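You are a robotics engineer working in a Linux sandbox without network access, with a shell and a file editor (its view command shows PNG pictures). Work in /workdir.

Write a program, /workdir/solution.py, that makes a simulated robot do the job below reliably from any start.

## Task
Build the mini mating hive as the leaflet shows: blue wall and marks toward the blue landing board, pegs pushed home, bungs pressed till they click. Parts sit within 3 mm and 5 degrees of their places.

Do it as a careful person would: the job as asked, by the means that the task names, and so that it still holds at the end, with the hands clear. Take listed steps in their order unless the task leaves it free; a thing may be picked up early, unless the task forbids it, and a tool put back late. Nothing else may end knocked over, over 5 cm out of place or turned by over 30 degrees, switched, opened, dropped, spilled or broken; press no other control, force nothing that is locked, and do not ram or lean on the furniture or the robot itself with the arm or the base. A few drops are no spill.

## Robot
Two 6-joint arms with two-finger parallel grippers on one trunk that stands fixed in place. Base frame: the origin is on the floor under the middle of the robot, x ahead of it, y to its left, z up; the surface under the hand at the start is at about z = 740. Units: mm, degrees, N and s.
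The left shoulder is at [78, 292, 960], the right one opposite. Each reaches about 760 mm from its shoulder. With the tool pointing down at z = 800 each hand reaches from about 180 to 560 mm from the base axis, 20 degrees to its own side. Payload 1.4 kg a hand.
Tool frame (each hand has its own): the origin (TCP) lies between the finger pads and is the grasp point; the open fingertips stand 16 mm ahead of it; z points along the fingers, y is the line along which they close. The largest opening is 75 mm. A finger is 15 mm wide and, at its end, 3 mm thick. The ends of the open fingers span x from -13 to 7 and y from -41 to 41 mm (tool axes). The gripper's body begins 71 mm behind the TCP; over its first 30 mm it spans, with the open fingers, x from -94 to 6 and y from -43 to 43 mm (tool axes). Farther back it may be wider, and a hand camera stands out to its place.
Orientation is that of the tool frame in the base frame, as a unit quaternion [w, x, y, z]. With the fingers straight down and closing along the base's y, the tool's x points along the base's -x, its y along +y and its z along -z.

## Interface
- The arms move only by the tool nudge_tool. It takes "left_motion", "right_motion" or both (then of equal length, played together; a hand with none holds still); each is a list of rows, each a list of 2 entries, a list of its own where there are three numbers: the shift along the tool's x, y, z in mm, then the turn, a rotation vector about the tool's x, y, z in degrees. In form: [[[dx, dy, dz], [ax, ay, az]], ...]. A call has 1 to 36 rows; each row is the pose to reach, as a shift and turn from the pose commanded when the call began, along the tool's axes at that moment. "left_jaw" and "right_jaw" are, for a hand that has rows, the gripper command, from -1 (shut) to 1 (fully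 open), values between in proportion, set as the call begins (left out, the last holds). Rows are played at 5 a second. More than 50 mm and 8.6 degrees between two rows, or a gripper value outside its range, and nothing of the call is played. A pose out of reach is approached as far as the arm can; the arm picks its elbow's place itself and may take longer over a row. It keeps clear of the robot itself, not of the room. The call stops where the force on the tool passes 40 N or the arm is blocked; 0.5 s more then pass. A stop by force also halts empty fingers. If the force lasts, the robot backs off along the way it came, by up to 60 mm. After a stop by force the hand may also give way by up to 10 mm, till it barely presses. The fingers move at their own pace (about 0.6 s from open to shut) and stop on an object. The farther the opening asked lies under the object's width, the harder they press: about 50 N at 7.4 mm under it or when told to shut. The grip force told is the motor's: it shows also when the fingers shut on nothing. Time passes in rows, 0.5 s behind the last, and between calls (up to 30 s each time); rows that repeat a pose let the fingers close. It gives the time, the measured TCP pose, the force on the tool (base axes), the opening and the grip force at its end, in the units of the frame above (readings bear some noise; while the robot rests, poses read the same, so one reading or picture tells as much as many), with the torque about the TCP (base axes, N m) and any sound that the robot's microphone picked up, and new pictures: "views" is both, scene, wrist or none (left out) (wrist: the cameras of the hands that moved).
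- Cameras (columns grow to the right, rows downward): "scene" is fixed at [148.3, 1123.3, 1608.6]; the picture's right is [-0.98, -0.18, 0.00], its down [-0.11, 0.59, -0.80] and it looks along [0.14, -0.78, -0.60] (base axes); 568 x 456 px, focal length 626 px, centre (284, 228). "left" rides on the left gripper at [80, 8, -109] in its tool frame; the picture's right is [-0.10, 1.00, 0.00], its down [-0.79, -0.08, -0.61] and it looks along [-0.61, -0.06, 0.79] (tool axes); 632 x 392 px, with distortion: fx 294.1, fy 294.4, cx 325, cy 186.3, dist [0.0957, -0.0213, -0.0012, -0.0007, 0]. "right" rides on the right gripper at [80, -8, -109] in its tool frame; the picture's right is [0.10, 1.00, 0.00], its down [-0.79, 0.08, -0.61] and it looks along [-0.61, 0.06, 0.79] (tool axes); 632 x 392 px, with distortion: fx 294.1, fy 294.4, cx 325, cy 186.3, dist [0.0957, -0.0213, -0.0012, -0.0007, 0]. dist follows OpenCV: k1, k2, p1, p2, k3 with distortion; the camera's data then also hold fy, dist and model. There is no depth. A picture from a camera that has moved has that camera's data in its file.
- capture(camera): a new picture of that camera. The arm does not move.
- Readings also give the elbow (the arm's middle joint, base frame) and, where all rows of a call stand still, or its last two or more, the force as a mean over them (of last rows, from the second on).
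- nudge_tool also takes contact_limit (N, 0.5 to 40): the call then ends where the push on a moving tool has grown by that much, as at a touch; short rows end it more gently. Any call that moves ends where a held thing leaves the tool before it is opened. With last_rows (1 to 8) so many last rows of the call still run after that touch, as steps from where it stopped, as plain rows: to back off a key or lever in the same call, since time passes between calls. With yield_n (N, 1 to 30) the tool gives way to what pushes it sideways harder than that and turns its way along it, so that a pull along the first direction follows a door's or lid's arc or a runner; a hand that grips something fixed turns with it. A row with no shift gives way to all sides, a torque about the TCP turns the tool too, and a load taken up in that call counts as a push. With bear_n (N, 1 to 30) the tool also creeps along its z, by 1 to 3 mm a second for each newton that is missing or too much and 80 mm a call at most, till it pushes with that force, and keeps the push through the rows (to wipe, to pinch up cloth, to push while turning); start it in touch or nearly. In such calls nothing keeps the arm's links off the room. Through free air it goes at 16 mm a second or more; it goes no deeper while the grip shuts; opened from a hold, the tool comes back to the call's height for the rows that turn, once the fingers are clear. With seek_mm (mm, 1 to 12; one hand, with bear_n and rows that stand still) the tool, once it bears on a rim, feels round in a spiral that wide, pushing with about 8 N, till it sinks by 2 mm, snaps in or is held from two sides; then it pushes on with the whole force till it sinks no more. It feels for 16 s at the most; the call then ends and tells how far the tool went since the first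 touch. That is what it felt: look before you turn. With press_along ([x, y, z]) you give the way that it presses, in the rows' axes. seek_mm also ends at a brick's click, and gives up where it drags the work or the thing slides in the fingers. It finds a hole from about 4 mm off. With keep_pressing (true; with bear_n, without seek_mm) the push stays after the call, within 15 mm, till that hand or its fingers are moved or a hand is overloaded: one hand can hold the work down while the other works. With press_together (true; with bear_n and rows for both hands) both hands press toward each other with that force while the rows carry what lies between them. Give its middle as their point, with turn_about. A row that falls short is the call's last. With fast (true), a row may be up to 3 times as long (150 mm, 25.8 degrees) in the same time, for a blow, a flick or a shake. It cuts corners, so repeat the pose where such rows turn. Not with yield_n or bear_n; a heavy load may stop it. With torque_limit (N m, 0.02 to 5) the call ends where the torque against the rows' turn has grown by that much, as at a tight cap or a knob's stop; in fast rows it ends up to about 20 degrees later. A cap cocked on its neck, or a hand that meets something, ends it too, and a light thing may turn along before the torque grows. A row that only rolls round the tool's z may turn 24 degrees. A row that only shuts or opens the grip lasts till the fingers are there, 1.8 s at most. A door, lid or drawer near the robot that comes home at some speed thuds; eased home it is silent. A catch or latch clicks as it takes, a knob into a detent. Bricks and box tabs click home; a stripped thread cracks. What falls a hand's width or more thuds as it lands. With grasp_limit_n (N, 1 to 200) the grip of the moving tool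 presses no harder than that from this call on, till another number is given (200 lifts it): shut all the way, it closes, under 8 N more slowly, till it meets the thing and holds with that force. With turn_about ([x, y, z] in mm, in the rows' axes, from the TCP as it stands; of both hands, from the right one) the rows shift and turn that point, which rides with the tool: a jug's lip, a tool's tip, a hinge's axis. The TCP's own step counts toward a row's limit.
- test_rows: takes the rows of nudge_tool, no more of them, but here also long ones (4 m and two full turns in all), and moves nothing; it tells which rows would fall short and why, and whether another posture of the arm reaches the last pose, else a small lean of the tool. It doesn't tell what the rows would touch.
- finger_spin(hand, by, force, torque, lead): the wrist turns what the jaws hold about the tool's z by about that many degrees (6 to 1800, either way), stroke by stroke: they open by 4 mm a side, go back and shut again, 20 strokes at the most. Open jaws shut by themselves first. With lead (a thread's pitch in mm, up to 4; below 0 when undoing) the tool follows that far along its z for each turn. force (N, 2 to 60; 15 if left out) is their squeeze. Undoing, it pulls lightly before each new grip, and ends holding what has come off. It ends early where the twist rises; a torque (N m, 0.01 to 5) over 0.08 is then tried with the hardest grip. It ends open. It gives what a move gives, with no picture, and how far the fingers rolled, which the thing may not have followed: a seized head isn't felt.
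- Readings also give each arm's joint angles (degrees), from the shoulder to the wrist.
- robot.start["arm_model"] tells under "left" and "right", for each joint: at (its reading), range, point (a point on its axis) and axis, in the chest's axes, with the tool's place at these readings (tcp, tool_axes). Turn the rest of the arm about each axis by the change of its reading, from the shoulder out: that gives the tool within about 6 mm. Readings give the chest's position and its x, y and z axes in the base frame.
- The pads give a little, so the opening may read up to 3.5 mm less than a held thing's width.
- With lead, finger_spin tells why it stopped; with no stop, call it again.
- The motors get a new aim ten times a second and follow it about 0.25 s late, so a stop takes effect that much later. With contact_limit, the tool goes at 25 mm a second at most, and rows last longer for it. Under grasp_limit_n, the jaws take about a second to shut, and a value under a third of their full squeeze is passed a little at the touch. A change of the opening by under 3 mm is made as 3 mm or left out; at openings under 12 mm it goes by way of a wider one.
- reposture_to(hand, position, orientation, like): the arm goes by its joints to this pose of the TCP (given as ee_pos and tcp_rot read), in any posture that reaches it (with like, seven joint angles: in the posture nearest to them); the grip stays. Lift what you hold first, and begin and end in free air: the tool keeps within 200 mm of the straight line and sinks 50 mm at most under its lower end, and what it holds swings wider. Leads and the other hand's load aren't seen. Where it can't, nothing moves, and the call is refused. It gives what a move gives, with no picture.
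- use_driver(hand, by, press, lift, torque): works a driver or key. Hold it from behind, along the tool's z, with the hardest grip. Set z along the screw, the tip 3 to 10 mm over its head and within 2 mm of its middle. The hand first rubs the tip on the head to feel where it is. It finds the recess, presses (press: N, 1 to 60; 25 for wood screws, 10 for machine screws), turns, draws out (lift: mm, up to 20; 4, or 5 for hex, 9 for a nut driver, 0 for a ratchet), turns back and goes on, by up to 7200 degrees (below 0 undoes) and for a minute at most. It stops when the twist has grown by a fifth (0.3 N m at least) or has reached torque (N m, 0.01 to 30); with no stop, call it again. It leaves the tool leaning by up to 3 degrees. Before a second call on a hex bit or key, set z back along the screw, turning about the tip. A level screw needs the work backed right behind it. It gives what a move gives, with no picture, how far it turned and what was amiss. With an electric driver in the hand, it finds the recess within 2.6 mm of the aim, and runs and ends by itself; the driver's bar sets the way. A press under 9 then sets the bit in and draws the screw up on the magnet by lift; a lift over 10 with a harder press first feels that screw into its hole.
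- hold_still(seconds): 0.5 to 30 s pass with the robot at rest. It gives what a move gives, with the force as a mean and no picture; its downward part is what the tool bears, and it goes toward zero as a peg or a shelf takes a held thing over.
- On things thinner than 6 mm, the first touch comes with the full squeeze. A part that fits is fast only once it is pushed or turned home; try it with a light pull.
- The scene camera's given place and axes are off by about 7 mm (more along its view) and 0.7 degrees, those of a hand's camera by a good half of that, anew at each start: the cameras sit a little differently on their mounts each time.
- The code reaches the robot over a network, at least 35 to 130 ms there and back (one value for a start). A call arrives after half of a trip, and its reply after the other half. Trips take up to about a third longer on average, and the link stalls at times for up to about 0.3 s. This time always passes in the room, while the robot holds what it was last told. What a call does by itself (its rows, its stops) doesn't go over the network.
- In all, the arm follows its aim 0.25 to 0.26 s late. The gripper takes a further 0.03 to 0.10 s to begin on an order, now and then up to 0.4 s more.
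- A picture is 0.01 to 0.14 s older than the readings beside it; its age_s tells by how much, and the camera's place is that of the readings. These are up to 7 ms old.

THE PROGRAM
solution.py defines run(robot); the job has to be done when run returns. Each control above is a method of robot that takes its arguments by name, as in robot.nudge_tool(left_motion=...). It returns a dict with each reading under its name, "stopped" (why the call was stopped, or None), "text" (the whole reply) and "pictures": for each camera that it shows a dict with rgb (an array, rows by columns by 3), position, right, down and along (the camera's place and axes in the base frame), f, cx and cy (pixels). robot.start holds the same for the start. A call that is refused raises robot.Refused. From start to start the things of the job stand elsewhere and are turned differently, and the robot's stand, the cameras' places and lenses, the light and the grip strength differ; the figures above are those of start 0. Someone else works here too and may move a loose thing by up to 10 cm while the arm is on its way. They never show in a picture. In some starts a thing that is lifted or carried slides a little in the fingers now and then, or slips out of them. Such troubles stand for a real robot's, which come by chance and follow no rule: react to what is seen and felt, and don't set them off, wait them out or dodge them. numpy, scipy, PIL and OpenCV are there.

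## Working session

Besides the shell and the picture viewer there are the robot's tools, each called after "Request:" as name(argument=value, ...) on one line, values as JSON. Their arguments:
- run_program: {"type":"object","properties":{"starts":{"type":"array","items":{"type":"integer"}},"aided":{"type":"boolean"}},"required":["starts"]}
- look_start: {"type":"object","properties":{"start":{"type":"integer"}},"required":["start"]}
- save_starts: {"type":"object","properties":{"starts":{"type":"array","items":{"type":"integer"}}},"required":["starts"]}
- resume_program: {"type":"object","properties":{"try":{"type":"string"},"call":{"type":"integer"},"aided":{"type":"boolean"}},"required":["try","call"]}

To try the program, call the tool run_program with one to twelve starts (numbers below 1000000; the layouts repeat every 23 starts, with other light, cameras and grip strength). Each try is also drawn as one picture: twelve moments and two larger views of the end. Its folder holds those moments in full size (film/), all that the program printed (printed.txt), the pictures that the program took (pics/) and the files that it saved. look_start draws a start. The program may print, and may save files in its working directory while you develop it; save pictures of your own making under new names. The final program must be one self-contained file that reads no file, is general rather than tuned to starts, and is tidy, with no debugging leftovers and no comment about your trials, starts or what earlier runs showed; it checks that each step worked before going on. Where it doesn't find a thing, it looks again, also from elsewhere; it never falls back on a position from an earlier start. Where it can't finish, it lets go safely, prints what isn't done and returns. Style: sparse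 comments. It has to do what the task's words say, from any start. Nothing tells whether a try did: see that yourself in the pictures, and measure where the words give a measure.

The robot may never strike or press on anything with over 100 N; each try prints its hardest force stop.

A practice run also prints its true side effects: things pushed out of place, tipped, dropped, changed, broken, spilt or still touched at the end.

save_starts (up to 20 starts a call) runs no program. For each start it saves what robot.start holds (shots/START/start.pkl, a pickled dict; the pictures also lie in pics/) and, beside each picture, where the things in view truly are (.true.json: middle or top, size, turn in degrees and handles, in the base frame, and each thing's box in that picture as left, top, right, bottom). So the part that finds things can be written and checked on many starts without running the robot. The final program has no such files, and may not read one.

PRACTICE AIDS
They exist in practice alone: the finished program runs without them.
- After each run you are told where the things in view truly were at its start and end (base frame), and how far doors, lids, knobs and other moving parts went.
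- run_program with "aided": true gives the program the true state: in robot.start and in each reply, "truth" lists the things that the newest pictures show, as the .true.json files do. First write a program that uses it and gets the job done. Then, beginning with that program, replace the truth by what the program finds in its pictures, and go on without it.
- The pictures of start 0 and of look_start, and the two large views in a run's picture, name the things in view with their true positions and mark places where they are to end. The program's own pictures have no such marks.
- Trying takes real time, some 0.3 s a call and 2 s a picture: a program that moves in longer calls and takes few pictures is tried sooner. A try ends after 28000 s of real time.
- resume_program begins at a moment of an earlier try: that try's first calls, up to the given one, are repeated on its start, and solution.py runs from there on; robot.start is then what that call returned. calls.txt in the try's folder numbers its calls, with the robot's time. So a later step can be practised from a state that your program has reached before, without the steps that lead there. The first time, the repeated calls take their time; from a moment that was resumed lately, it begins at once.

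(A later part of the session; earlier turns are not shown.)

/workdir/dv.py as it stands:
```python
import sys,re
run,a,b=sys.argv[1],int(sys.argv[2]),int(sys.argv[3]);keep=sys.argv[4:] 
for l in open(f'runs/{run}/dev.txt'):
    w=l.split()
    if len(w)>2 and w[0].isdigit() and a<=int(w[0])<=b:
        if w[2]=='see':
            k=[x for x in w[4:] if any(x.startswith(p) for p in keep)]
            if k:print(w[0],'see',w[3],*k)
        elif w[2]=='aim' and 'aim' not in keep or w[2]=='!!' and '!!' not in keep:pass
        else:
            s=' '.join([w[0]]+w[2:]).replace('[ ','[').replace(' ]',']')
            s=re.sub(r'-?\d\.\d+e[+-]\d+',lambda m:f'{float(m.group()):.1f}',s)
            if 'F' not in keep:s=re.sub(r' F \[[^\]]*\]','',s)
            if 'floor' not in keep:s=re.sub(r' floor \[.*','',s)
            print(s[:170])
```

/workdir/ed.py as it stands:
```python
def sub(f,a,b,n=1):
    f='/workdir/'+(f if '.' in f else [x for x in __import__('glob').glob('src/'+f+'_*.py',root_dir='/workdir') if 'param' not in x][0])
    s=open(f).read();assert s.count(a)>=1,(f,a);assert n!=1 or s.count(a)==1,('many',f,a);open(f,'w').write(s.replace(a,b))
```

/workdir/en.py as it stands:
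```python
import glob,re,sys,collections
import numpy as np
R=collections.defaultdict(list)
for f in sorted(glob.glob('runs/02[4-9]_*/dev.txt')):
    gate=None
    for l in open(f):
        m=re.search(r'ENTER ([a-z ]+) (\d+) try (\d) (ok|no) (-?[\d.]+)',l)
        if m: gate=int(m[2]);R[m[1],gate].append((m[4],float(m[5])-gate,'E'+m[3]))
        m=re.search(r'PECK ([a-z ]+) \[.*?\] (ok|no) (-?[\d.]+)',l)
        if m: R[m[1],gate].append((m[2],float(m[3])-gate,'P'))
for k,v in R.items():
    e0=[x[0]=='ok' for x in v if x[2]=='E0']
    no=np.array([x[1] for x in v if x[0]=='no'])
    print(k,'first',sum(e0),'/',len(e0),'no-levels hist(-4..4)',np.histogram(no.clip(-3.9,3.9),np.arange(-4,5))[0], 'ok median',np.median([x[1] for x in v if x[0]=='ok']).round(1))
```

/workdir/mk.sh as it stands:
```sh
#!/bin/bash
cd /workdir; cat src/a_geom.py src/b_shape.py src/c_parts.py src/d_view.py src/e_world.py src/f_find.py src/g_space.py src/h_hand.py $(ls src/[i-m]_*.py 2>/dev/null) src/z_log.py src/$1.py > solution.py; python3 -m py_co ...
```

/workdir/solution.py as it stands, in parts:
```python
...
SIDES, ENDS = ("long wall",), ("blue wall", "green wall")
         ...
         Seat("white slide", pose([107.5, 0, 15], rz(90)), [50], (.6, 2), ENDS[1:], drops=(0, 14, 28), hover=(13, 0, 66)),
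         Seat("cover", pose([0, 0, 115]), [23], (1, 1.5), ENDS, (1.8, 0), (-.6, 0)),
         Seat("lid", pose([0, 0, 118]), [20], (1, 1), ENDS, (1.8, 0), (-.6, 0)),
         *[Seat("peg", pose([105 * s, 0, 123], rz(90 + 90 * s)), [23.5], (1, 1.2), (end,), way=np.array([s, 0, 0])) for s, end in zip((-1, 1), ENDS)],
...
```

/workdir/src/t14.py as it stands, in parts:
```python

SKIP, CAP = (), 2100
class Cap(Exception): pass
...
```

```bash
cd /workdir && python3 dv.py 025_start7 572 632 peg | cut -c1-150 | head -50; python3 dv.py 025_start20 656 670 | cut -c1-150;  python3 dv.py 025_start22 519 552 | cut -c1-150; python3 dv.py 025_start22 57 106 | cut -c1-150
```

```text
572 deviation [0.2 0.3] [-0.1 0. 0.2 -0. 0.1 -0.3] 0.0
572 DONE lid
572 CHECKPOINT 16 cpu 151 rss 288
572 pick peg left seat 2.0 lean 0,0 w 20.0 [-18. 0. 27. 0. 165. 0.]
575 see l peg18:85/48
577 see l peg18:94/34
578 at grasp [0.7 -0.6 -1.5 0.3 -0.1 0.] 42.0
579 at grasp [-0.1 0.5 -1.8 -0.1 -0. 0.] 42.0
580 at grasp [-0.5 0.5 -1.5 -0.1 -0.1 0.] 42.0
581 width 19.0 20.0 57.9
583 see l peg18:73/44
583 in hand [-9.8 0.3 32.6 0. -166.4 0.5]
583 move peg left seat 0.3
584 TROUBLE Trouble('the left arm stopped in row 12 (left hand): the held thing left the tool; the commanded pose is now the measured one')
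585 DROPPED peg
585 find peg
595 see llrr peg18:12/240
595 search peg 0.32 True [383. 12. 756.] [-81. -60. -82.]
627 see llrrlllllllrrrrrrrr peg18:14/649 peg19:91/86
627 search peg 0.85 False [384. 11. 749.] [20. 118. 116.]
627 moved by [142.5 133.6]
627 pick peg right pass 19.5 lean -26,0 w 5.0 [25. 15. 2. 89. -12. -12.]
629 see r peg18:89/47
631 see r peg18:85/27
632 at grasp [0.2 -0.8 -0.4 0.1 -0.1 -0.3] 22.866731119429726
656 DONE peg
656 CHECKPOINT 17 cpu 152 rss 303
656 pick peg right seat 2.0 lean 0,0 w 20.0 [-18. 0. 27. 0. 165. 0.]
661 at grasp [-0.7 1.3 -2.1 -0.2 0. 0.] 42.0
662 at grasp [-0.3 0.5 -1.2 -0. 0. 0.1] 42.0
663 width 18.9 20.0 59.6
665 shifted peg [1.7 0. -1. 0.1 -2.6 -0.1]
665 in hand [-13.2 -0.1 33.3 0.2 -169.9 0.0]
665 TROUBLE Trouble('the peg is slipping')
667 move peg right lay 8.0
668 q right [28. 17. 130. 30. 78. -99.]
669 in hand [-12.6 0.1 33.3 0.2 -169.3 0.3]
670 lowered -0.0 [-0.3 0.2 -0.1] [-0.1 -0. 0.1]
519 search yellow slide 0.84 True [187. 66. 741.] [34. 5. 16.]
519 moved by [0.9 0.3]
519 pick yellow slide right pass 23.3 lean 0,0 w 13.8 [0. -14. 99. 127. 127. -0.]
524 surprise 115 [0.1 -0. 0.2 -0. 1.5] [1 1 0 1 1 1]
524 at grasp [-0.2 -0.7 0.1 -0.1 0. -1.5] 23.3
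526 surprise 40 [1.5] [0 0 0 0 0 1]
526 at grasp [-0.7 -0.1 0.3 -0.2 -0.1 -1.5] 23.3
527 surprise 47 [0.1 1.6] [0 0 0 0 1 1]
527 at grasp [-1.2 -3.3 0.9 0.4 -0.1 -1.4] 23.3
530 surprise 97 [-0. 0.4 -0.7 -0. 1.4] [1 1 0 1 1 1]
530 at grasp [-0.4 -3.4 -0.8 0.4 -0.2 -1.2] 23.3
532 surprise 41 [-0.4 -0. 0. 1.4] [0 1 1 1 0 1]
532 at grasp [-1.6 -2. 1.7 0.2 -0.3 -1.2] 23.3
533 at grasp [-1.1 -0.8 0.5 0.1 0.1 -1.2] 23.3
534 width 12.9 13.8 57.1
536 in hand [14.6 0.7 99.3 126.6 127.5 -0.2]
536 move yellow slide right lay 4.5
537 q right [-2. 40. 95. -3. 87. -3.]
538 in hand [14.5 0.6 99.0 126.3 127.6 0.1]
539 lowered 0.8 [1.3 -1. 0.8] [-0.1 -0.5 0.]
543 TROUBLE Mislaid('the yellow slide is not where it was thought to be')
543 find yellow slide
552 search yellow slide 0.8 True [680. -320. 744.] [-69. -70. 70.]
552 moved by [26.7 40.1]
552 pick yellow slide right pass 17.7 lean 8,0 w 13.8 [0. -22. 97. -80. -80. -62.]
57 aside bung
57 pick bung right lay 17.6 lean -26,0 w 33.0 [4. 5. 18. 69. -136. 19.]
63 at grasp [-2.3 -0.8 -0.5 0. -0.3 0.] 66.51958545273501
64 at grasp [-0.9 0.1 -0.2 0. -0.3 -0.1] 66.51958545273501
65 width 34.2 33.0 57.1
67 width 34.2
68 in hand [-2.7 0. 18.6 -69.2 135.8 -18.4]
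71 search bung 0.54 True [284. 66. 787.] [-84. 18. -48.]
71 slipped by [11.5 122.8]
71 move bung right lay 1.7
72 q right [-17. 61. 57. 66. 89. 102.]
73 in hand [8.8 1.6 10.6 75.6 -55.5 -69.9]
78 search bung 0.36 True [533. -411. 774.] [-78. 24. -6.]
79 lowered 4.1 [0.9 -0.4 4.1] [-0.2 -0.2 0.1]
83 TROUBLE Mislaid('the bung is not where it was thought to be')
83 find bung
92 search bung 0.77 True [537. -405. 756.] [-3. 55. 28.]
92 moved by [8.5 136.3]
92 aside bung
92 pick bung left lay 8.6 lean 0,0 w 33.0 [-3. -2. 13. -47. 144. 13.]
96 TROUBLE Mislaid('the bung is not where it was thought to be')
96 find bung
106 search bung 0.91 True [523. -75. 752.] [0. -1. -67.]
106 moved by [0.5 0.1]
106 pick bung right lay 10.0 lean 0,0 w 33.0 [2. 1. 13. -174. -28. -23.]
```

```bash
cd /workdir && python3 - <<'E'
from ed import sub
sub('j','''[23], (1, 1.5), ENDS, (1.8, 0), (-.6, 0)),''','''[23], (1, 1.5), ENDS, (1.8, 0), (-.6, 0), bite=1.3),''')
sub('j','''[20], (1, 1), ENDS, (1.8, 0), (-.6, 0)),''','''[20], (1, 1), ENDS, (1.8, 0), (-.6, 0), bite=1.1),''')
sub('t14.py' if 0 else 'src/t14.py','SKIP, CAP = (), 2100','SKIP, CAP = (), 2300')
E
./mk.sh t14; python3 -m pyflakes solution.py 2>/dev/null | head
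```

```text
(no output)
```

Request:
run_program(starts=[38,40,30,45,34,35,31,29,42,39,24,26], aided=true)

```text
start 38: the program ran to its end; ended at 2300 s after 950 calls; force stops 0; side effects: none; picture: runs/026_start38/film.png
truly, at the start (base frame, mm): hive floor middle [495.0, 130.0, 747.0], turned -90.0 degrees; long side wall middle [611.0, 448.0, 807.0], turned -78.0 degrees; long side wall middle [643.0, 455.0, 807.0], turned -78.0 degrees; entrance wall middle [511.0, 426.0, 811.0], turned -78.0 degrees; vent wall middle [543.0, 433.0, 811.0], turned -78.0 degrees; feeder partition middle [578.0, 441.0, 800.0], turned -78.0 degrees; floor screen middle [340.0, 241.0, 750.0], turned -76.0 degrees; feeder cup middle [611.0, -237.0, 788.0], turned 123.0 degrees; feeder ladder middle [514.0, -317.0, 789.0], turned -85.0 degrees; mini frame middle [527.0, -95.0, 788.0], turned -85.0 degrees; mini frame middle [565.0, -91.0, 788.0], turned -85.0 degrees; mini frame middle [603.0, -88.0, 788.0], turned -85.0 degrees; mini frame middle [641.0, -85.0, 788.0], turned -85.0 degrees; entrance slide middle [352.0, -52.0, 744.0], turned 99.0 degrees; vent slide middle [287.0, 182.0, 752.0], turned -133.0 degrees; inner cover middle [355.0, -260.0, 751.0], turned 90.0 degrees
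truly, at the end (base frame, mm): hive floor middle [496.0, 131.0, 747.0], turned -90.0 degrees; long side wall middle [556.0, 118.0, 798.0], turned -90.0 degrees; long side wall middle [436.0, 119.0, 798.0], turned -90.0 degrees; entrance wall middle [497.0, 224.0, 817.0], turned 180.0 degrees; vent wall middle [496.0, 12.0, 816.0], turned 0.0 degrees; feeder partition middle [496.0, 64.0, 805.0], turned 180.0 degrees; feeder cup middle [495.0, 41.0, 798.0], turned 180.0 degrees; feeder ladder middle [496.0, 40.0, 803.0], turned 0.0 degrees; mini frame middle [497.0, 193.0, 816.0], turned 0.0 degrees; mini frame middle [497.0, 159.0, 816.0], turned 0.0 degrees; mini frame middle [497.0, 125.0, 816.0], turned 179.0 degrees; mini frame middle [495.0, 91.0, 816.0], turned 0.0 degrees; entrance slide middle [497.0, 234.0, 803.0], turned 180.0 degrees; vent slide middle [495.0, 2.0, 803.0], turned 0.0 degrees; inner cover middle [496.0, 117.0, 867.0], turned -90.0 degrees; hive lid middle [358.0, 399.0, 753.0], turned -63.0 degrees
Cap()
seated 15 failed [] cpu 457

start 40: the program ran to its end; ended at 1695 s after 811 calls; force stops 0; side effects: none; picture: runs/026_start40/film.png
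truly, at the start (base frame, mm): hive floor middle [495.0, 30.0, 747.0], turned -90.0 degrees; long side wall middle [590.0, 325.0, 807.0], turned -115.0 degrees; long side wall middle [620.0, 311.0, 807.0], turned -115.0 degrees; entrance wall middle [497.0, 369.0, 811.0], turned -115.0 degrees; vent wall middle [527.0, 355.0, 811.0], turned -115.0 degrees; feeder partition middle [560.0, 339.0, 800.0], turned -115.0 degrees; floor screen middle [320.0, 124.0, 750.0], turned -90.0 degrees; feeder cup middle [677.0, -270.0, 788.0], turned 144.0 degrees; feeder ladder middle [505.0, -349.0, 789.0], turned -151.0 degrees; mini frame middle [483.0, -223.0, 788.0], turned -90.0 degrees; mini frame middle [521.0, -223.0, 788.0], turned -90.0 degrees; mini frame middle [559.0, -223.0, 788.0], turned -90.0 degrees; mini frame middle [597.0, -223.0, 788.0], turned -90.0 degrees; entrance slide middle [302.0, 21.0, 798.0], turned -84.0 degrees; vent slide middle [651.0, -92.0, 744.0], turned -145.0 degrees; inner cover middle [362.0, -269.0, 751.0], turned -83.0 degrees
truly, at the end (base frame, mm): hive floor middle [495.0, 27.0, 747.0], turned -90.0 degrees; long side wall middle [555.0, 14.0, 798.0], turned -90.0 degrees; long side wall middle [435.0, 14.0, 798.0], turned -90.0 degrees; entrance wall middle [495.0, 120.0, 816.0], turned -180.0 degrees; vent wall middle [496.0, -91.0, 816.0], turned 0.0 degrees; feeder partition middle [496.0, -40.0, 805.0], turned -180.0 degrees; entrance slide middle [494.0, 130.0, 803.0], turned -180.0 degrees; inner cover middle [495.0, 14.0, 866.0], turned -90.0 degrees; hive lid middle [495.0, 14.0, 871.0], turned -90.0 degrees; locking peg middle [495.0, -87.0, 873.0], turned 90.0 degrees; bung middle [495.0, 72.0, 880.0], turned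 49.0 degrees; bung middle [526.0, -60.0, 880.0], turned -164.0 degrees
seated 20 failed [] cpu 201

start 30: the program ran to its end; ended at 1577 s after 742 calls; force stops 0; side effects: none; picture: runs/026_start30/film.png
truly, at the start (base frame, mm): hive floor middle [509.0, 32.0, 747.0], turned -84.0 degrees; long side wall middle [595.0, 378.0, 807.0], turned -78.0 degrees; long side wall middle [627.0, 385.0, 807.0], turned -78.0 degrees; entrance wall middle [495.0, 356.0, 811.0], turned -78.0 degrees; vent wall middle [528.0, 363.0, 811.0], turned -78.0 degrees; feeder partition middle [563.0, 371.0, 800.0], turned -78.0 degrees; floor screen middle [306.0, 135.0, 750.0], turned -92.0 degrees; feeder cup middle [664.0, -321.0, 788.0], turned -54.0 degrees; feeder ladder middle [710.0, -411.0, 789.0], turned -11.0 degrees; mini frame middle [462.0, -201.0, 788.0], turned -92.0 degrees; mini frame middle [500.0, -203.0, 788.0], turned -92.0 degrees; mini frame middle [538.0, -205.0, 788.0], turned -92.0 degrees; mini frame middle [576.0, -206.0, 788.0], turned -92.0 degrees; entrance slide middle [276.0, 29.0, 798.0], turned -90.0 degrees; vent slide middle [322.0, 29.0, 798.0], turned -90.0 degrees; inner cover middle [329.0, -252.0, 751.0], turned -90.0 degrees
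truly, at the end (base frame, mm): hive floor middle [509.0, 34.0, 747.0], turned -84.0 degrees; long side wall middle [570.0, 28.0, 798.0], turned -84.0 degrees; long side wall middle [451.0, 15.0, 798.0], turned -84.0 degrees; entrance wall middle [500.0, 127.0, 817.0], turned -174.0 degrees; vent wall middle [522.0, -84.0, 816.0], turned 6.0 degrees; feeder partition middle [516.0, -33.0, 805.0], turned 6.0 degrees; entrance slide middle [499.0, 136.0, 803.0], turned -174.0 degrees; vent slide middle [523.0, -94.0, 803.0], turned 6.0 degrees; inner cover middle [511.0, 22.0, 867.0], turned -84.0 degrees; hive lid middle [511.0, 22.0, 872.0], turned -84.0 degrees; locking peg middle [501.0, 122.0, 873.0], turned -84.0 degrees; locking peg middle [522.0, -79.0, 873.0], turned 96.0 degrees; bung middle [505.0, 79.0, 880.0], turned -4.0 degrees; bung middle [549.0, -49.0, 880.0], turned -145.0 degrees
seated 20 failed [] cpu 173

start 45: the program ran to its end; ended at 1473 s after 723 calls; force stops 0; side effects: none; picture: runs/026_start45/film.png
truly, at the start (base frame, mm): hive floor middle [396.0, 37.0, 747.0], turned -88.0 degrees; long side wall middle [484.0, 333.0, 807.0], turned -88.0 degrees; long side wall middle [517.0, 334.0, 807.0], turned -88.0 degrees; entrance wall middle [381.0, 330.0, 811.0], turned -88.0 degrees; vent wall middle [414.0, 331.0, 811.0], turned -88.0 degrees; feeder partition middle [451.0, 332.0, 800.0], turned -88.0 degrees; floor screen middle [217.0, 157.0, 750.0], turned -89.0 degrees; feeder cup middle [396.0, -356.0, 788.0], turned 175.0 degrees; feeder ladder middle [622.0, -269.0, 789.0], turned -107.0 degrees; mini frame middle [399.0, -215.0, 788.0], turned -78.0 degrees; mini frame middle [437.0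, -207.0, 788.0], turned -78.0 degrees; mini frame middle [474.0, -200.0, 788.0], turned -78.0 degrees; mini frame middle [511.0, -192.0, 788.0], turned -78.0 degrees; entrance slide middle [201.0, 36.0, 776.0], turned 17.0 degrees; vent slide middle [247.0, 18.0, 798.0], turned -90.0 degrees; inner cover middle [247.0, -288.0, 751.0], turned -96.0 degrees
truly, at the end (base frame, mm): hive floor middle [398.0, 35.0, 747.0], turned -88.0 degrees; long side wall middle [458.0, 25.0, 798.0], turned -88.0 degrees; long side wall middle [339.0, 21.0, 798.0], turned -88.0 degrees; entrance wall middle [396.0, 129.0, 816.0], turned -178.0 degrees; vent wall middle [402.0, -83.0, 817.0], turned 2.0 degrees; feeder partition middle [400.0, -32.0, 805.0], turned -178.0 degrees; vent slide middle [402.0, -93.0, 803.0], turned 2.0 degrees; inner cover middle [399.0, 23.0, 867.0], turned -88.0 degrees; hive lid middle [399.0, 23.0, 872.0], turned -88.0 degrees; locking peg middle [396.0, 125.0, 873.0], turned -89.0 degrees; locking peg middle [402.0, -79.0, 873.0], turned 91.0 degrees; bung middle [432.0, -50.0, 880.0], turned 172.0 degrees; bung middle [397.0, 81.0, 880.0], turned -136.0 degrees; wall rack middle [451.0, 332.0, 762.0], turned -88.0 degrees
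seated 20 failed [] cpu 174

start 34: the program ran to its end; ended at 1470 s after 702 calls; force stops 0; side effects: none; picture: runs/026_start34/film.png
truly, at the start (base frame, mm): hive floor middle [445.0, 30.0, 747.0], turned -90.0 degrees; long side wall middle [572.0, 365.0, 807.0], turned -96.0 degrees; long side wall middle [605.0, 362.0, 807.0], turned -96.0 degrees; entrance wall middle [471.0, 375.0, 811.0], turned -96.0 degrees; vent wall middle [503.0, 372.0, 811.0], turned -96.0 degrees; feeder partition middle [540.0, 369.0, 800.0], turned -96.0 degrees; floor screen middle [285.0, 135.0, 750.0], turned -83.0 degrees; feeder cup middle [588.0, -434.0, 788.0], turned -44.0 degrees; feeder ladder middle [436.0, -384.0, 789.0], turned 4.0 degrees; mini frame middle [464.0, -251.0, 788.0], turned -81.0 degrees; mini frame middle [502.0, -245.0, 788.0], turned -81.0 degrees; mini frame middle [540.0, -239.0, 788.0], turned -81.0 degrees; mini frame middle [577.0, -234.0, 788.0], turned -81.0 degrees; entrance slide middle [246.0, 31.0, 798.0], turned -92.0 degrees; vent slide middle [335.0, -74.0, 752.0], turned -1.0 degrees; inner cover middle [301.0, -291.0, 751.0], turned -86.0 degrees
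truly, at the end (base frame, mm): hive floor middle [446.0, 30.0, 747.0], turned -90.0 degrees; long side wall middle [386.0, 17.0, 798.0], turned -90.0 degrees; entrance wall middle [445.0, 124.0, 817.0], turned -180.0 degrees; vent wall middle [446.0, -88.0, 816.0], turned 0.0 degrees; feeder partition middle [446.0, -36.0, 805.0], turned -180.0 degrees; inner cover middle [446.0, 17.0, 867.0], turned -90.0 degrees; hive lid middle [446.0, 18.0, 872.0], turned -90.0 degrees; locking peg middle [446.0, 119.0, 873.0], turned -89.0 degrees; locking peg middle [446.0, -86.0, 873.0], turned 88.0 degrees; bung middle [477.0, -57.0, 880.0], turned -178.0 degrees; bung middle [446.0, 75.0, 880.0], turned 76.0 degrees
seated 20 failed [] cpu 168

start 35: the program ran to its end; ended at 1628 s after 759 calls; force stops 0; side effects: none; picture: runs/026_start35/film.png
truly, at the start (base frame, mm): hive floor middle [508.0, 74.0, 747.0], turned -96.0 degrees; long side wall middle [577.0, 410.0, 807.0], turned -85.0 degrees; long side wall middle [610.0, 413.0, 807.0], turned -85.0 degrees; entrance wall middle [475.0, 401.0, 811.0], turned -85.0 degrees; vent wall middle [508.0, 404.0, 811.0], turned -85.0 degrees; feeder partition middle [544.0, 407.0, 800.0], turned -85.0 degrees; floor screen middle [344.0, 184.0, 750.0], turned -85.0 degrees; feeder cup middle [597.0, -323.0, 788.0], turned -56.0 degrees; feeder ladder middle [674.0, 3.0, 789.0], turned 105.0 degrees; mini frame middle [494.0, -193.0, 788.0], turned -81.0 degrees; mini frame middle [531.0, -188.0, 788.0], turned -81.0 degrees; mini frame middle [569.0, -182.0, 788.0], turned -81.0 degrees; mini frame middle [607.0, -176.0, 788.0], turned -81.0 degrees; entrance slide middle [282.0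, 126.0, 744.0], turned 144.0 degrees; vent slide middle [366.0, 117.0, 745.0], turned 73.0 degrees; inner cover middle [356.0, -240.0, 751.0], turned -90.0 degrees
truly, at the end (base frame, mm): hive floor middle [508.0, 72.0, 747.0], turned -96.0 degrees; long side wall middle [447.0, 66.0, 798.0], turned -95.0 degrees; entrance wall middle [517.0, 166.0, 817.0], turned 175.0 degrees; vent wall middle [497.0, -45.0, 816.0], turned -5.0 degrees; feeder partition middle [502.0, 6.0, 805.0], turned 174.0 degrees; entrance slide middle [518.0, 175.0, 803.0], turned 175.0 degrees; inner cover middle [508.0, 61.0, 867.0], turned -95.0 degrees; hive lid middle [507.0, 61.0, 872.0], turned -95.0 degrees; locking peg middle [498.0, -41.0, 873.0], turned 85.0 degrees; bung middle [514.0, 119.0, 880.0], turned -35.0 degrees; bung middle [531.0, -16.0, 880.0], turned 45.0 degrees; wall rack middle [544.0, 408.0, 762.0], turned -85.0 degrees
seated 20 failed [] cpu 170

start 31: the program ran to its end; ended at 1765 s after 804 calls; force stops 0; side effects: none; picture: runs/026_start31/film.png
truly, at the start (base frame, mm): hive floor middle [511.0, 77.0, 747.0], turned -95.0 degrees; long side wall middle [585.0, 387.0, 807.0], turned -73.0 degrees; long side wall middle [617.0, 396.0, 807.0], turned -73.0 degrees; entrance wall middle [488.0, 356.0, 811.0], turned -73.0 degrees; vent wall middle [519.0, 366.0, 811.0], turned -73.0 degrees; feeder partition middle [554.0, 377.0, 800.0], turned -73.0 degrees; floor screen middle [331.0, 186.0, 750.0], turned -84.0 degrees; feeder cup middle [660.0, -403.0, 788.0], turned -152.0 degrees; feeder ladder middle [651.0, -329.0, 789.0], turned -178.0 degrees; mini frame middle [463.0, -187.0, 788.0], turned -94.0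 degrees; mini frame middle [501.0, -190.0, 788.0], turned -94.0 degrees; mini frame middle [538.0, -193.0, 788.0], turned -94.0 degrees; mini frame middle [576.0, -196.0, 788.0], turned -94.0 degrees; entrance slide middle [316.0, 80.0, 798.0], turned -95.0 degrees; vent slide middle [362.0, 77.0, 798.0], turned -95.0 degrees; inner cover middle [341.0, -226.0, 751.0], turned -87.0 degrees
truly, at the end (base frame, mm): hive floor middle [510.0, 75.0, 747.0], turned -94.0 degrees; long side wall middle [569.0, 57.0, 798.0], turned -94.0 degrees; long side wall middle [449.0, 67.0, 798.0], turned -94.0 degrees; entrance wall middle [518.0, 167.0, 816.0], turned 176.0 degrees; vent wall middle [501.0, -44.0, 817.0], turned -4.0 degrees; feeder partition middle [505.0, 8.0, 805.0], turned -4.0 degrees; vent slide middle [500.0, -53.0, 803.0], turned -4.0 degrees; inner cover middle [510.0, 62.0, 867.0], turned -94.0 degrees; hive lid middle [510.0, 62.0, 872.0], turned -94.0 degrees; locking peg middle [518.0, 163.0, 873.0], turned -94.0 degrees; locking peg middle [501.0, -39.0, 873.0], turned 85.0 degrees; bung middle [515.0, 120.0, 880.0], turned -176.0 degrees; bung middle [535.0, -14.0, 880.0], turned -8.0 degrees
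seated 20 failed [] cpu 243

start 29: the program ran to its end; ended at 1584 s after 760 calls; force stops 0; side effects: none; picture: runs/026_start29/film.png
truly, at the start (base frame, mm): hive floor middle [445.0, 80.0, 747.0], turned -90.0 degrees; long side wall middle [559.0, 359.0, 807.0], turned -80.0 degrees; long side wall middle [592.0, 364.0, 807.0], turned -80.0 degrees; entrance wall middle [458.0, 341.0, 811.0], turned -80.0 degrees; vent wall middle [491.0, 347.0, 811.0], turned -80.0 degrees; feeder partition middle [527.0, 353.0, 800.0], turned -80.0 degrees; floor screen middle [280.0, 193.0, 750.0], turned -99.0 degrees; feeder cup middle [637.0, -296.0, 788.0], turned 38.0 degrees; feeder ladder middle [533.0, -386.0, 789.0], turned 57.0 degrees; mini frame middle [434.0, -186.0, 788.0], turned -103.0 degrees; mini frame middle [471.0, -195.0, 788.0], turned -103.0 degrees; mini frame middle [508.0, -204.0, 788.0], turned -103.0 degrees; mini frame middle [545.0, -213.0, 788.0], turned -103.0 degrees; entrance slide middle [271.0, -63.0, 751.0], turned -163.0 degrees; vent slide middle [297.0, 68.0, 798.0], turned -90.0 degrees; inner cover middle [298.0, -254.0, 751.0], turned -97.0 degrees
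truly, at the end (base frame, mm): hive floor middle [448.0, 84.0, 747.0], turned -90.0 degrees; long side wall middle [508.0, 71.0, 798.0], turned -90.0 degrees; long side wall middle [388.0, 71.0, 798.0], turned -90.0 degrees; entrance wall middle [448.0, 177.0, 816.0], turned -180.0 degrees; vent wall middle [448.0, -35.0, 816.0], turned 0.0 degrees; feeder partition middle [448.0, 17.0, 805.0], turned -180.0 degrees; vent slide middle [448.0, -45.0, 803.0], turned 0.0 degrees; inner cover middle [448.0, 71.0, 866.0], turned -90.0 degrees; hive lid middle [448.0, 71.0, 871.0], turned -90.0 degrees; locking peg middle [448.0, 172.0, 873.0], turned -90.0 degrees; locking peg middle [449.0, -30.0, 873.0], turned 90.0 degrees; bung middle [479.0, -3.0, 880.0], turned -85.0 degrees; bung middle [449.0, 129.0, 880.0], turned 115.0 degrees; wall rack middle [527.0, 354.0, 762.0], turned -81.0 degrees
seated 20 failed [] cpu 197

start 42: the program ran to its end; ended at 1571 s after 753 calls; force stops 0; side effects: none; picture: runs/026_start42/film.png
truly, at the start (base frame, mm): hive floor middle [378.0, 191.0, 747.0], turned -89.0 degrees; long side wall middle [492.0, 515.0, 807.0], turned -99.0 degrees; long side wall middle [524.0, 510.0, 807.0], turned -99.0 degrees; entrance wall middle [390.0, 531.0, 811.0], turned -99.0 degrees; vent wall middle [423.0, 526.0, 811.0], turned -99.0 degrees; feeder partition middle [459.0, 520.0, 800.0], turned -99.0 degrees; floor screen middle [209.0, 297.0, 750.0], turned -103.0 degrees; feeder cup middle [680.0, -154.0, 788.0], turned 168.0 degrees; feeder ladder middle [541.0, -219.0, 789.0], turned -106.0 degrees; mini frame middle [403.0, -58.0, 788.0], turned -90.0 degrees; mini frame middle [441.0, -58.0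, 788.0], turned -90.0 degrees; mini frame middle [479.0, -58.0, 788.0], turned -90.0 degrees; mini frame middle [517.0, -58.0, 788.0], turned -90.0 degrees; entrance slide middle [512.0, 289.0, 744.0], turned 21.0 degrees; vent slide middle [247.0, 168.0, 798.0], turned -90.0 degrees; inner cover middle [265.0, -146.0, 751.0], turned -102.0 degrees
truly, at the end (base frame, mm): hive floor middle [376.0, 192.0, 747.0], turned -89.0 degrees; long side wall middle [437.0, 180.0, 798.0], turned -89.0 degrees; long side wall middle [317.0, 178.0, 798.0], turned -89.0 degrees; entrance wall middle [375.0, 285.0, 816.0], turned -179.0 degrees; vent wall middle [378.0, 73.0, 817.0], turned 1.0 degrees; feeder partition middle [378.0, 125.0, 805.0], turned -179.0 degrees; vent slide middle [378.0, 64.0, 803.0], turned 1.0 degrees; inner cover middle [377.0, 180.0, 866.0], turned -89.0 degrees; hive lid middle [377.0, 179.0, 871.0], turned -89.0 degrees; locking peg middle [375.0, 281.0, 873.0], turned -89.0 degrees; locking peg middle [378.0, 78.0, 873.0], turned 91.0 degrees; bung middle [376.0, 238.0, 880.0], turned -72.0 degrees; bung middle [408.0, 107.0, 880.0], turned 41.0 degrees; wall rack middle [459.0, 520.0, 762.0], turned -99.0 degrees
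seated 20 failed [] cpu 172

start 39: the program ran to its end; ended at 1486 s after 727 calls; force stops 0; side effects: none; picture: runs/026_start39/film.png
truly, at the start (base frame, mm): hive floor middle [445.0, 130.0, 747.0], turned -90.0 degrees; long side wall middle [566.0, 432.0, 807.0], turned -93.0 degrees; long side wall middle [599.0, 430.0, 807.0], turned -93.0 degrees; entrance wall middle [464.0, 439.0, 811.0], turned -93.0 degrees; vent wall middle [497.0, 437.0, 811.0], turned -93.0 degrees; feeder partition middle [533.0, 434.0, 800.0], turned -93.0 degrees; floor screen middle [291.0, 238.0, 750.0], turned -100.0 degrees; feeder cup middle [505.0, -331.0, 788.0], turned 40.0 degrees; feeder ladder middle [722.0, -217.0, 789.0], turned -116.0 degrees; mini frame middle [458.0, -134.0, 788.0], turned -92.0 degrees; mini frame middle [496.0, -135.0, 788.0], turned -92.0 degrees; mini frame middle [534.0, -136.0, 788.0], turned -92.0 degrees; mini frame middle [572.0, -137.0, 788.0], turned -92.0 degrees; entrance slide middle [223.0, 134.0, 744.0], turned -1.0 degrees; vent slide middle [308.0, 199.0, 753.0], turned -39.0 degrees; inner cover middle [300.0, -178.0, 751.0], turned -82.0 degrees
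truly, at the end (base frame, mm): hive floor middle [445.0, 131.0, 747.0], turned -90.0 degrees; long side wall middle [385.0, 118.0, 798.0], turned -90.0 degrees; entrance wall middle [445.0, 224.0, 816.0], turned 180.0 degrees; vent wall middle [446.0, 12.0, 816.0], turned 0.0 degrees; feeder partition middle [445.0, 63.0, 805.0], turned 180.0 degrees; mini frame middle [446.0, 193.0, 817.0], turned 0.0 degrees; inner cover middle [446.0, 117.0, 867.0], turned -90.0 degrees; hive lid middle [446.0, 117.0, 872.0], turned -90.0 degrees; locking peg middle [446.0, 17.0, 873.0], turned 90.0 degrees; locking peg middle [446.0, 220.0, 873.0], turned -90.0 degrees; bung middle [476.0, 43.0, 880.0], turned 114.0 degrees; bung middle [446.0, 175.0, 880.0], turned 82.0 degrees; wall rack middle [532.0, 436.0, 762.0], turned -93.0 degrees
seated 20 failed [] cpu 162

start 24: the program ran to its end; ended at 1579 s after 773 calls; force stops 0; side effects: none; picture: runs/026_start24/film.png
truly, at the start (base frame, mm): hive floor middle [445.0, 139.0, 747.0], turned -96.0 degrees; long side wall middle [520.0, 470.0, 807.0], turned -87.0 degrees; long side wall middle [553.0, 472.0, 807.0], turned -87.0 degrees; entrance wall middle [418.0, 465.0, 811.0], turned -87.0 degrees; vent wall middle [451.0, 467.0, 811.0], turned -87.0 degrees; feeder partition middle [487.0, 468.0, 800.0], turned -87.0 degrees; floor screen middle [286.0, 206.0, 750.0], turned 98.0 degrees; feeder cup middle [663.0, -261.0, 788.0], turned 42.0 degrees; feeder ladder middle [402.0, -283.0, 789.0], turned 66.0 degrees; mini frame middle [452.0, -118.0, 788.0], turned -114.0 degrees; mini frame middle [487.0, -133.0, 788.0], turned -114.0 degrees; mini frame middle [522.0, -149.0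, 788.0], turned -114.0 degrees; mini frame middle [556.0, -164.0, 788.0], turned -114.0 degrees; entrance slide middle [203.0, 108.0, 798.0], turned -89.0 degrees; vent slide middle [249.0, 109.0, 798.0], turned -89.0 degrees; inner cover middle [254.0, -207.0, 751.0], turned -103.0 degrees
truly, at the end (base frame, mm): hive floor middle [442.0, 141.0, 747.0], turned -96.0 degrees; long side wall middle [500.0, 123.0, 798.0], turned -96.0 degrees; long side wall middle [381.0, 135.0, 798.0], turned -96.0 degrees; entrance wall middle [451.0, 234.0, 816.0], turned 174.0 degrees; vent wall middle [430.0, 23.0, 816.0], turned -6.0 degrees; feeder partition middle [436.0, 74.0, 805.0], turned 174.0 degrees; feeder cup middle [433.0, 51.0, 798.0], turned 174.0 degrees; mini frame middle [449.0, 203.0, 816.0], turned -6.0 degrees; entrance slide middle [453.0, 244.0, 803.0], turned 174.0 degrees; inner cover middle [441.0, 129.0, 867.0], turned -96.0 degrees; hive lid middle [441.0, 129.0, 872.0], turned -96.0 degrees; locking peg middle [451.0, 229.0, 873.0], turned -96.0 degrees; locking peg middle [431.0, 27.0, 873.0], turned 85.0 degrees; bung middle [447.0, 187.0, 879.0], turned -129.0 degrees; bung middle [464.0, 53.0, 880.0], turned 170.0 degrees; wall rack middle [487.0, 468.0, 762.0], turned -87.0 degrees
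seated 20 failed [] cpu 177

start 26: the program ran to its end; ended at 1705 s after 801 calls; force stops 0; side effects: none; picture: runs/026_start26/film.png
truly, at the start (base frame, mm): hive floor middle [395.0, 80.0, 747.0], turned -90.0 degrees; long side wall middle [505.0, 351.0, 807.0], turned -80.0 degrees; long side wall middle [537.0, 357.0, 807.0], turned -80.0 degrees; entrance wall middle [404.0, 333.0, 811.0], turned -80.0 degrees; vent wall middle [436.0, 339.0, 811.0], turned -80.0 degrees; feeder partition middle [472.0, 345.0, 800.0], turned -80.0 degrees; floor screen middle [223.0, 167.0, 750.0], turned -33.0 degrees; feeder cup middle [620.0, -342.0, 788.0], turned 88.0 degrees; feeder ladder middle [463.0, -339.0, 789.0], turned 117.0 degrees; mini frame middle [391.0, -159.0, 788.0], turned -121.0 degrees; mini frame middle [423.0, -178.0, 788.0], turned -121.0 degrees; mini frame middle [456.0, -198.0, 788.0], turned -121.0 degrees; mini frame middle [488.0, -218.0, 788.0], turned -121.0 degrees; entrance slide middle [303.0, 106.0, 754.0], turned 128.0 degrees; vent slide middle [553.0, -6.0, 744.0], turned -155.0 degrees; inner cover middle [246.0, -230.0, 751.0], turned -91.0 degrees
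truly, at the end (base frame, mm): hive floor middle [400.0, 84.0, 747.0], turned -90.0 degrees; long side wall middle [460.0, 71.0, 798.0], turned -90.0 degrees; long side wall middle [340.0, 72.0, 798.0], turned -90.0 degrees; entrance wall middle [401.0, 177.0, 817.0], turned 180.0 degrees; vent wall middle [400.0, -35.0, 817.0], turned 0.0 degrees; feeder partition middle [400.0, 17.0, 805.0], turned 0.0 degrees; entrance slide middle [401.0, 187.0, 803.0], turned 180.0 degrees; inner cover middle [400.0, 71.0, 867.0], turned -90.0 degrees; hive lid middle [400.0, 71.0, 872.0], turned -90.0 degrees; locking peg middle [400.0, -31.0, 873.0], turned 90.0 degrees; locking peg middle [401.0, 173.0, 873.0], turned -90.0 degrees; bung middle [430.0, -4.0, 880.0], turned 161.0 degrees; bung middle [400.0, 129.0, 880.0], turned 95.0 degrees; wall rack middle [472.0, 345.0, 762.0], turned -80.0 degrees
seated 20 failed [] cpu 223
```

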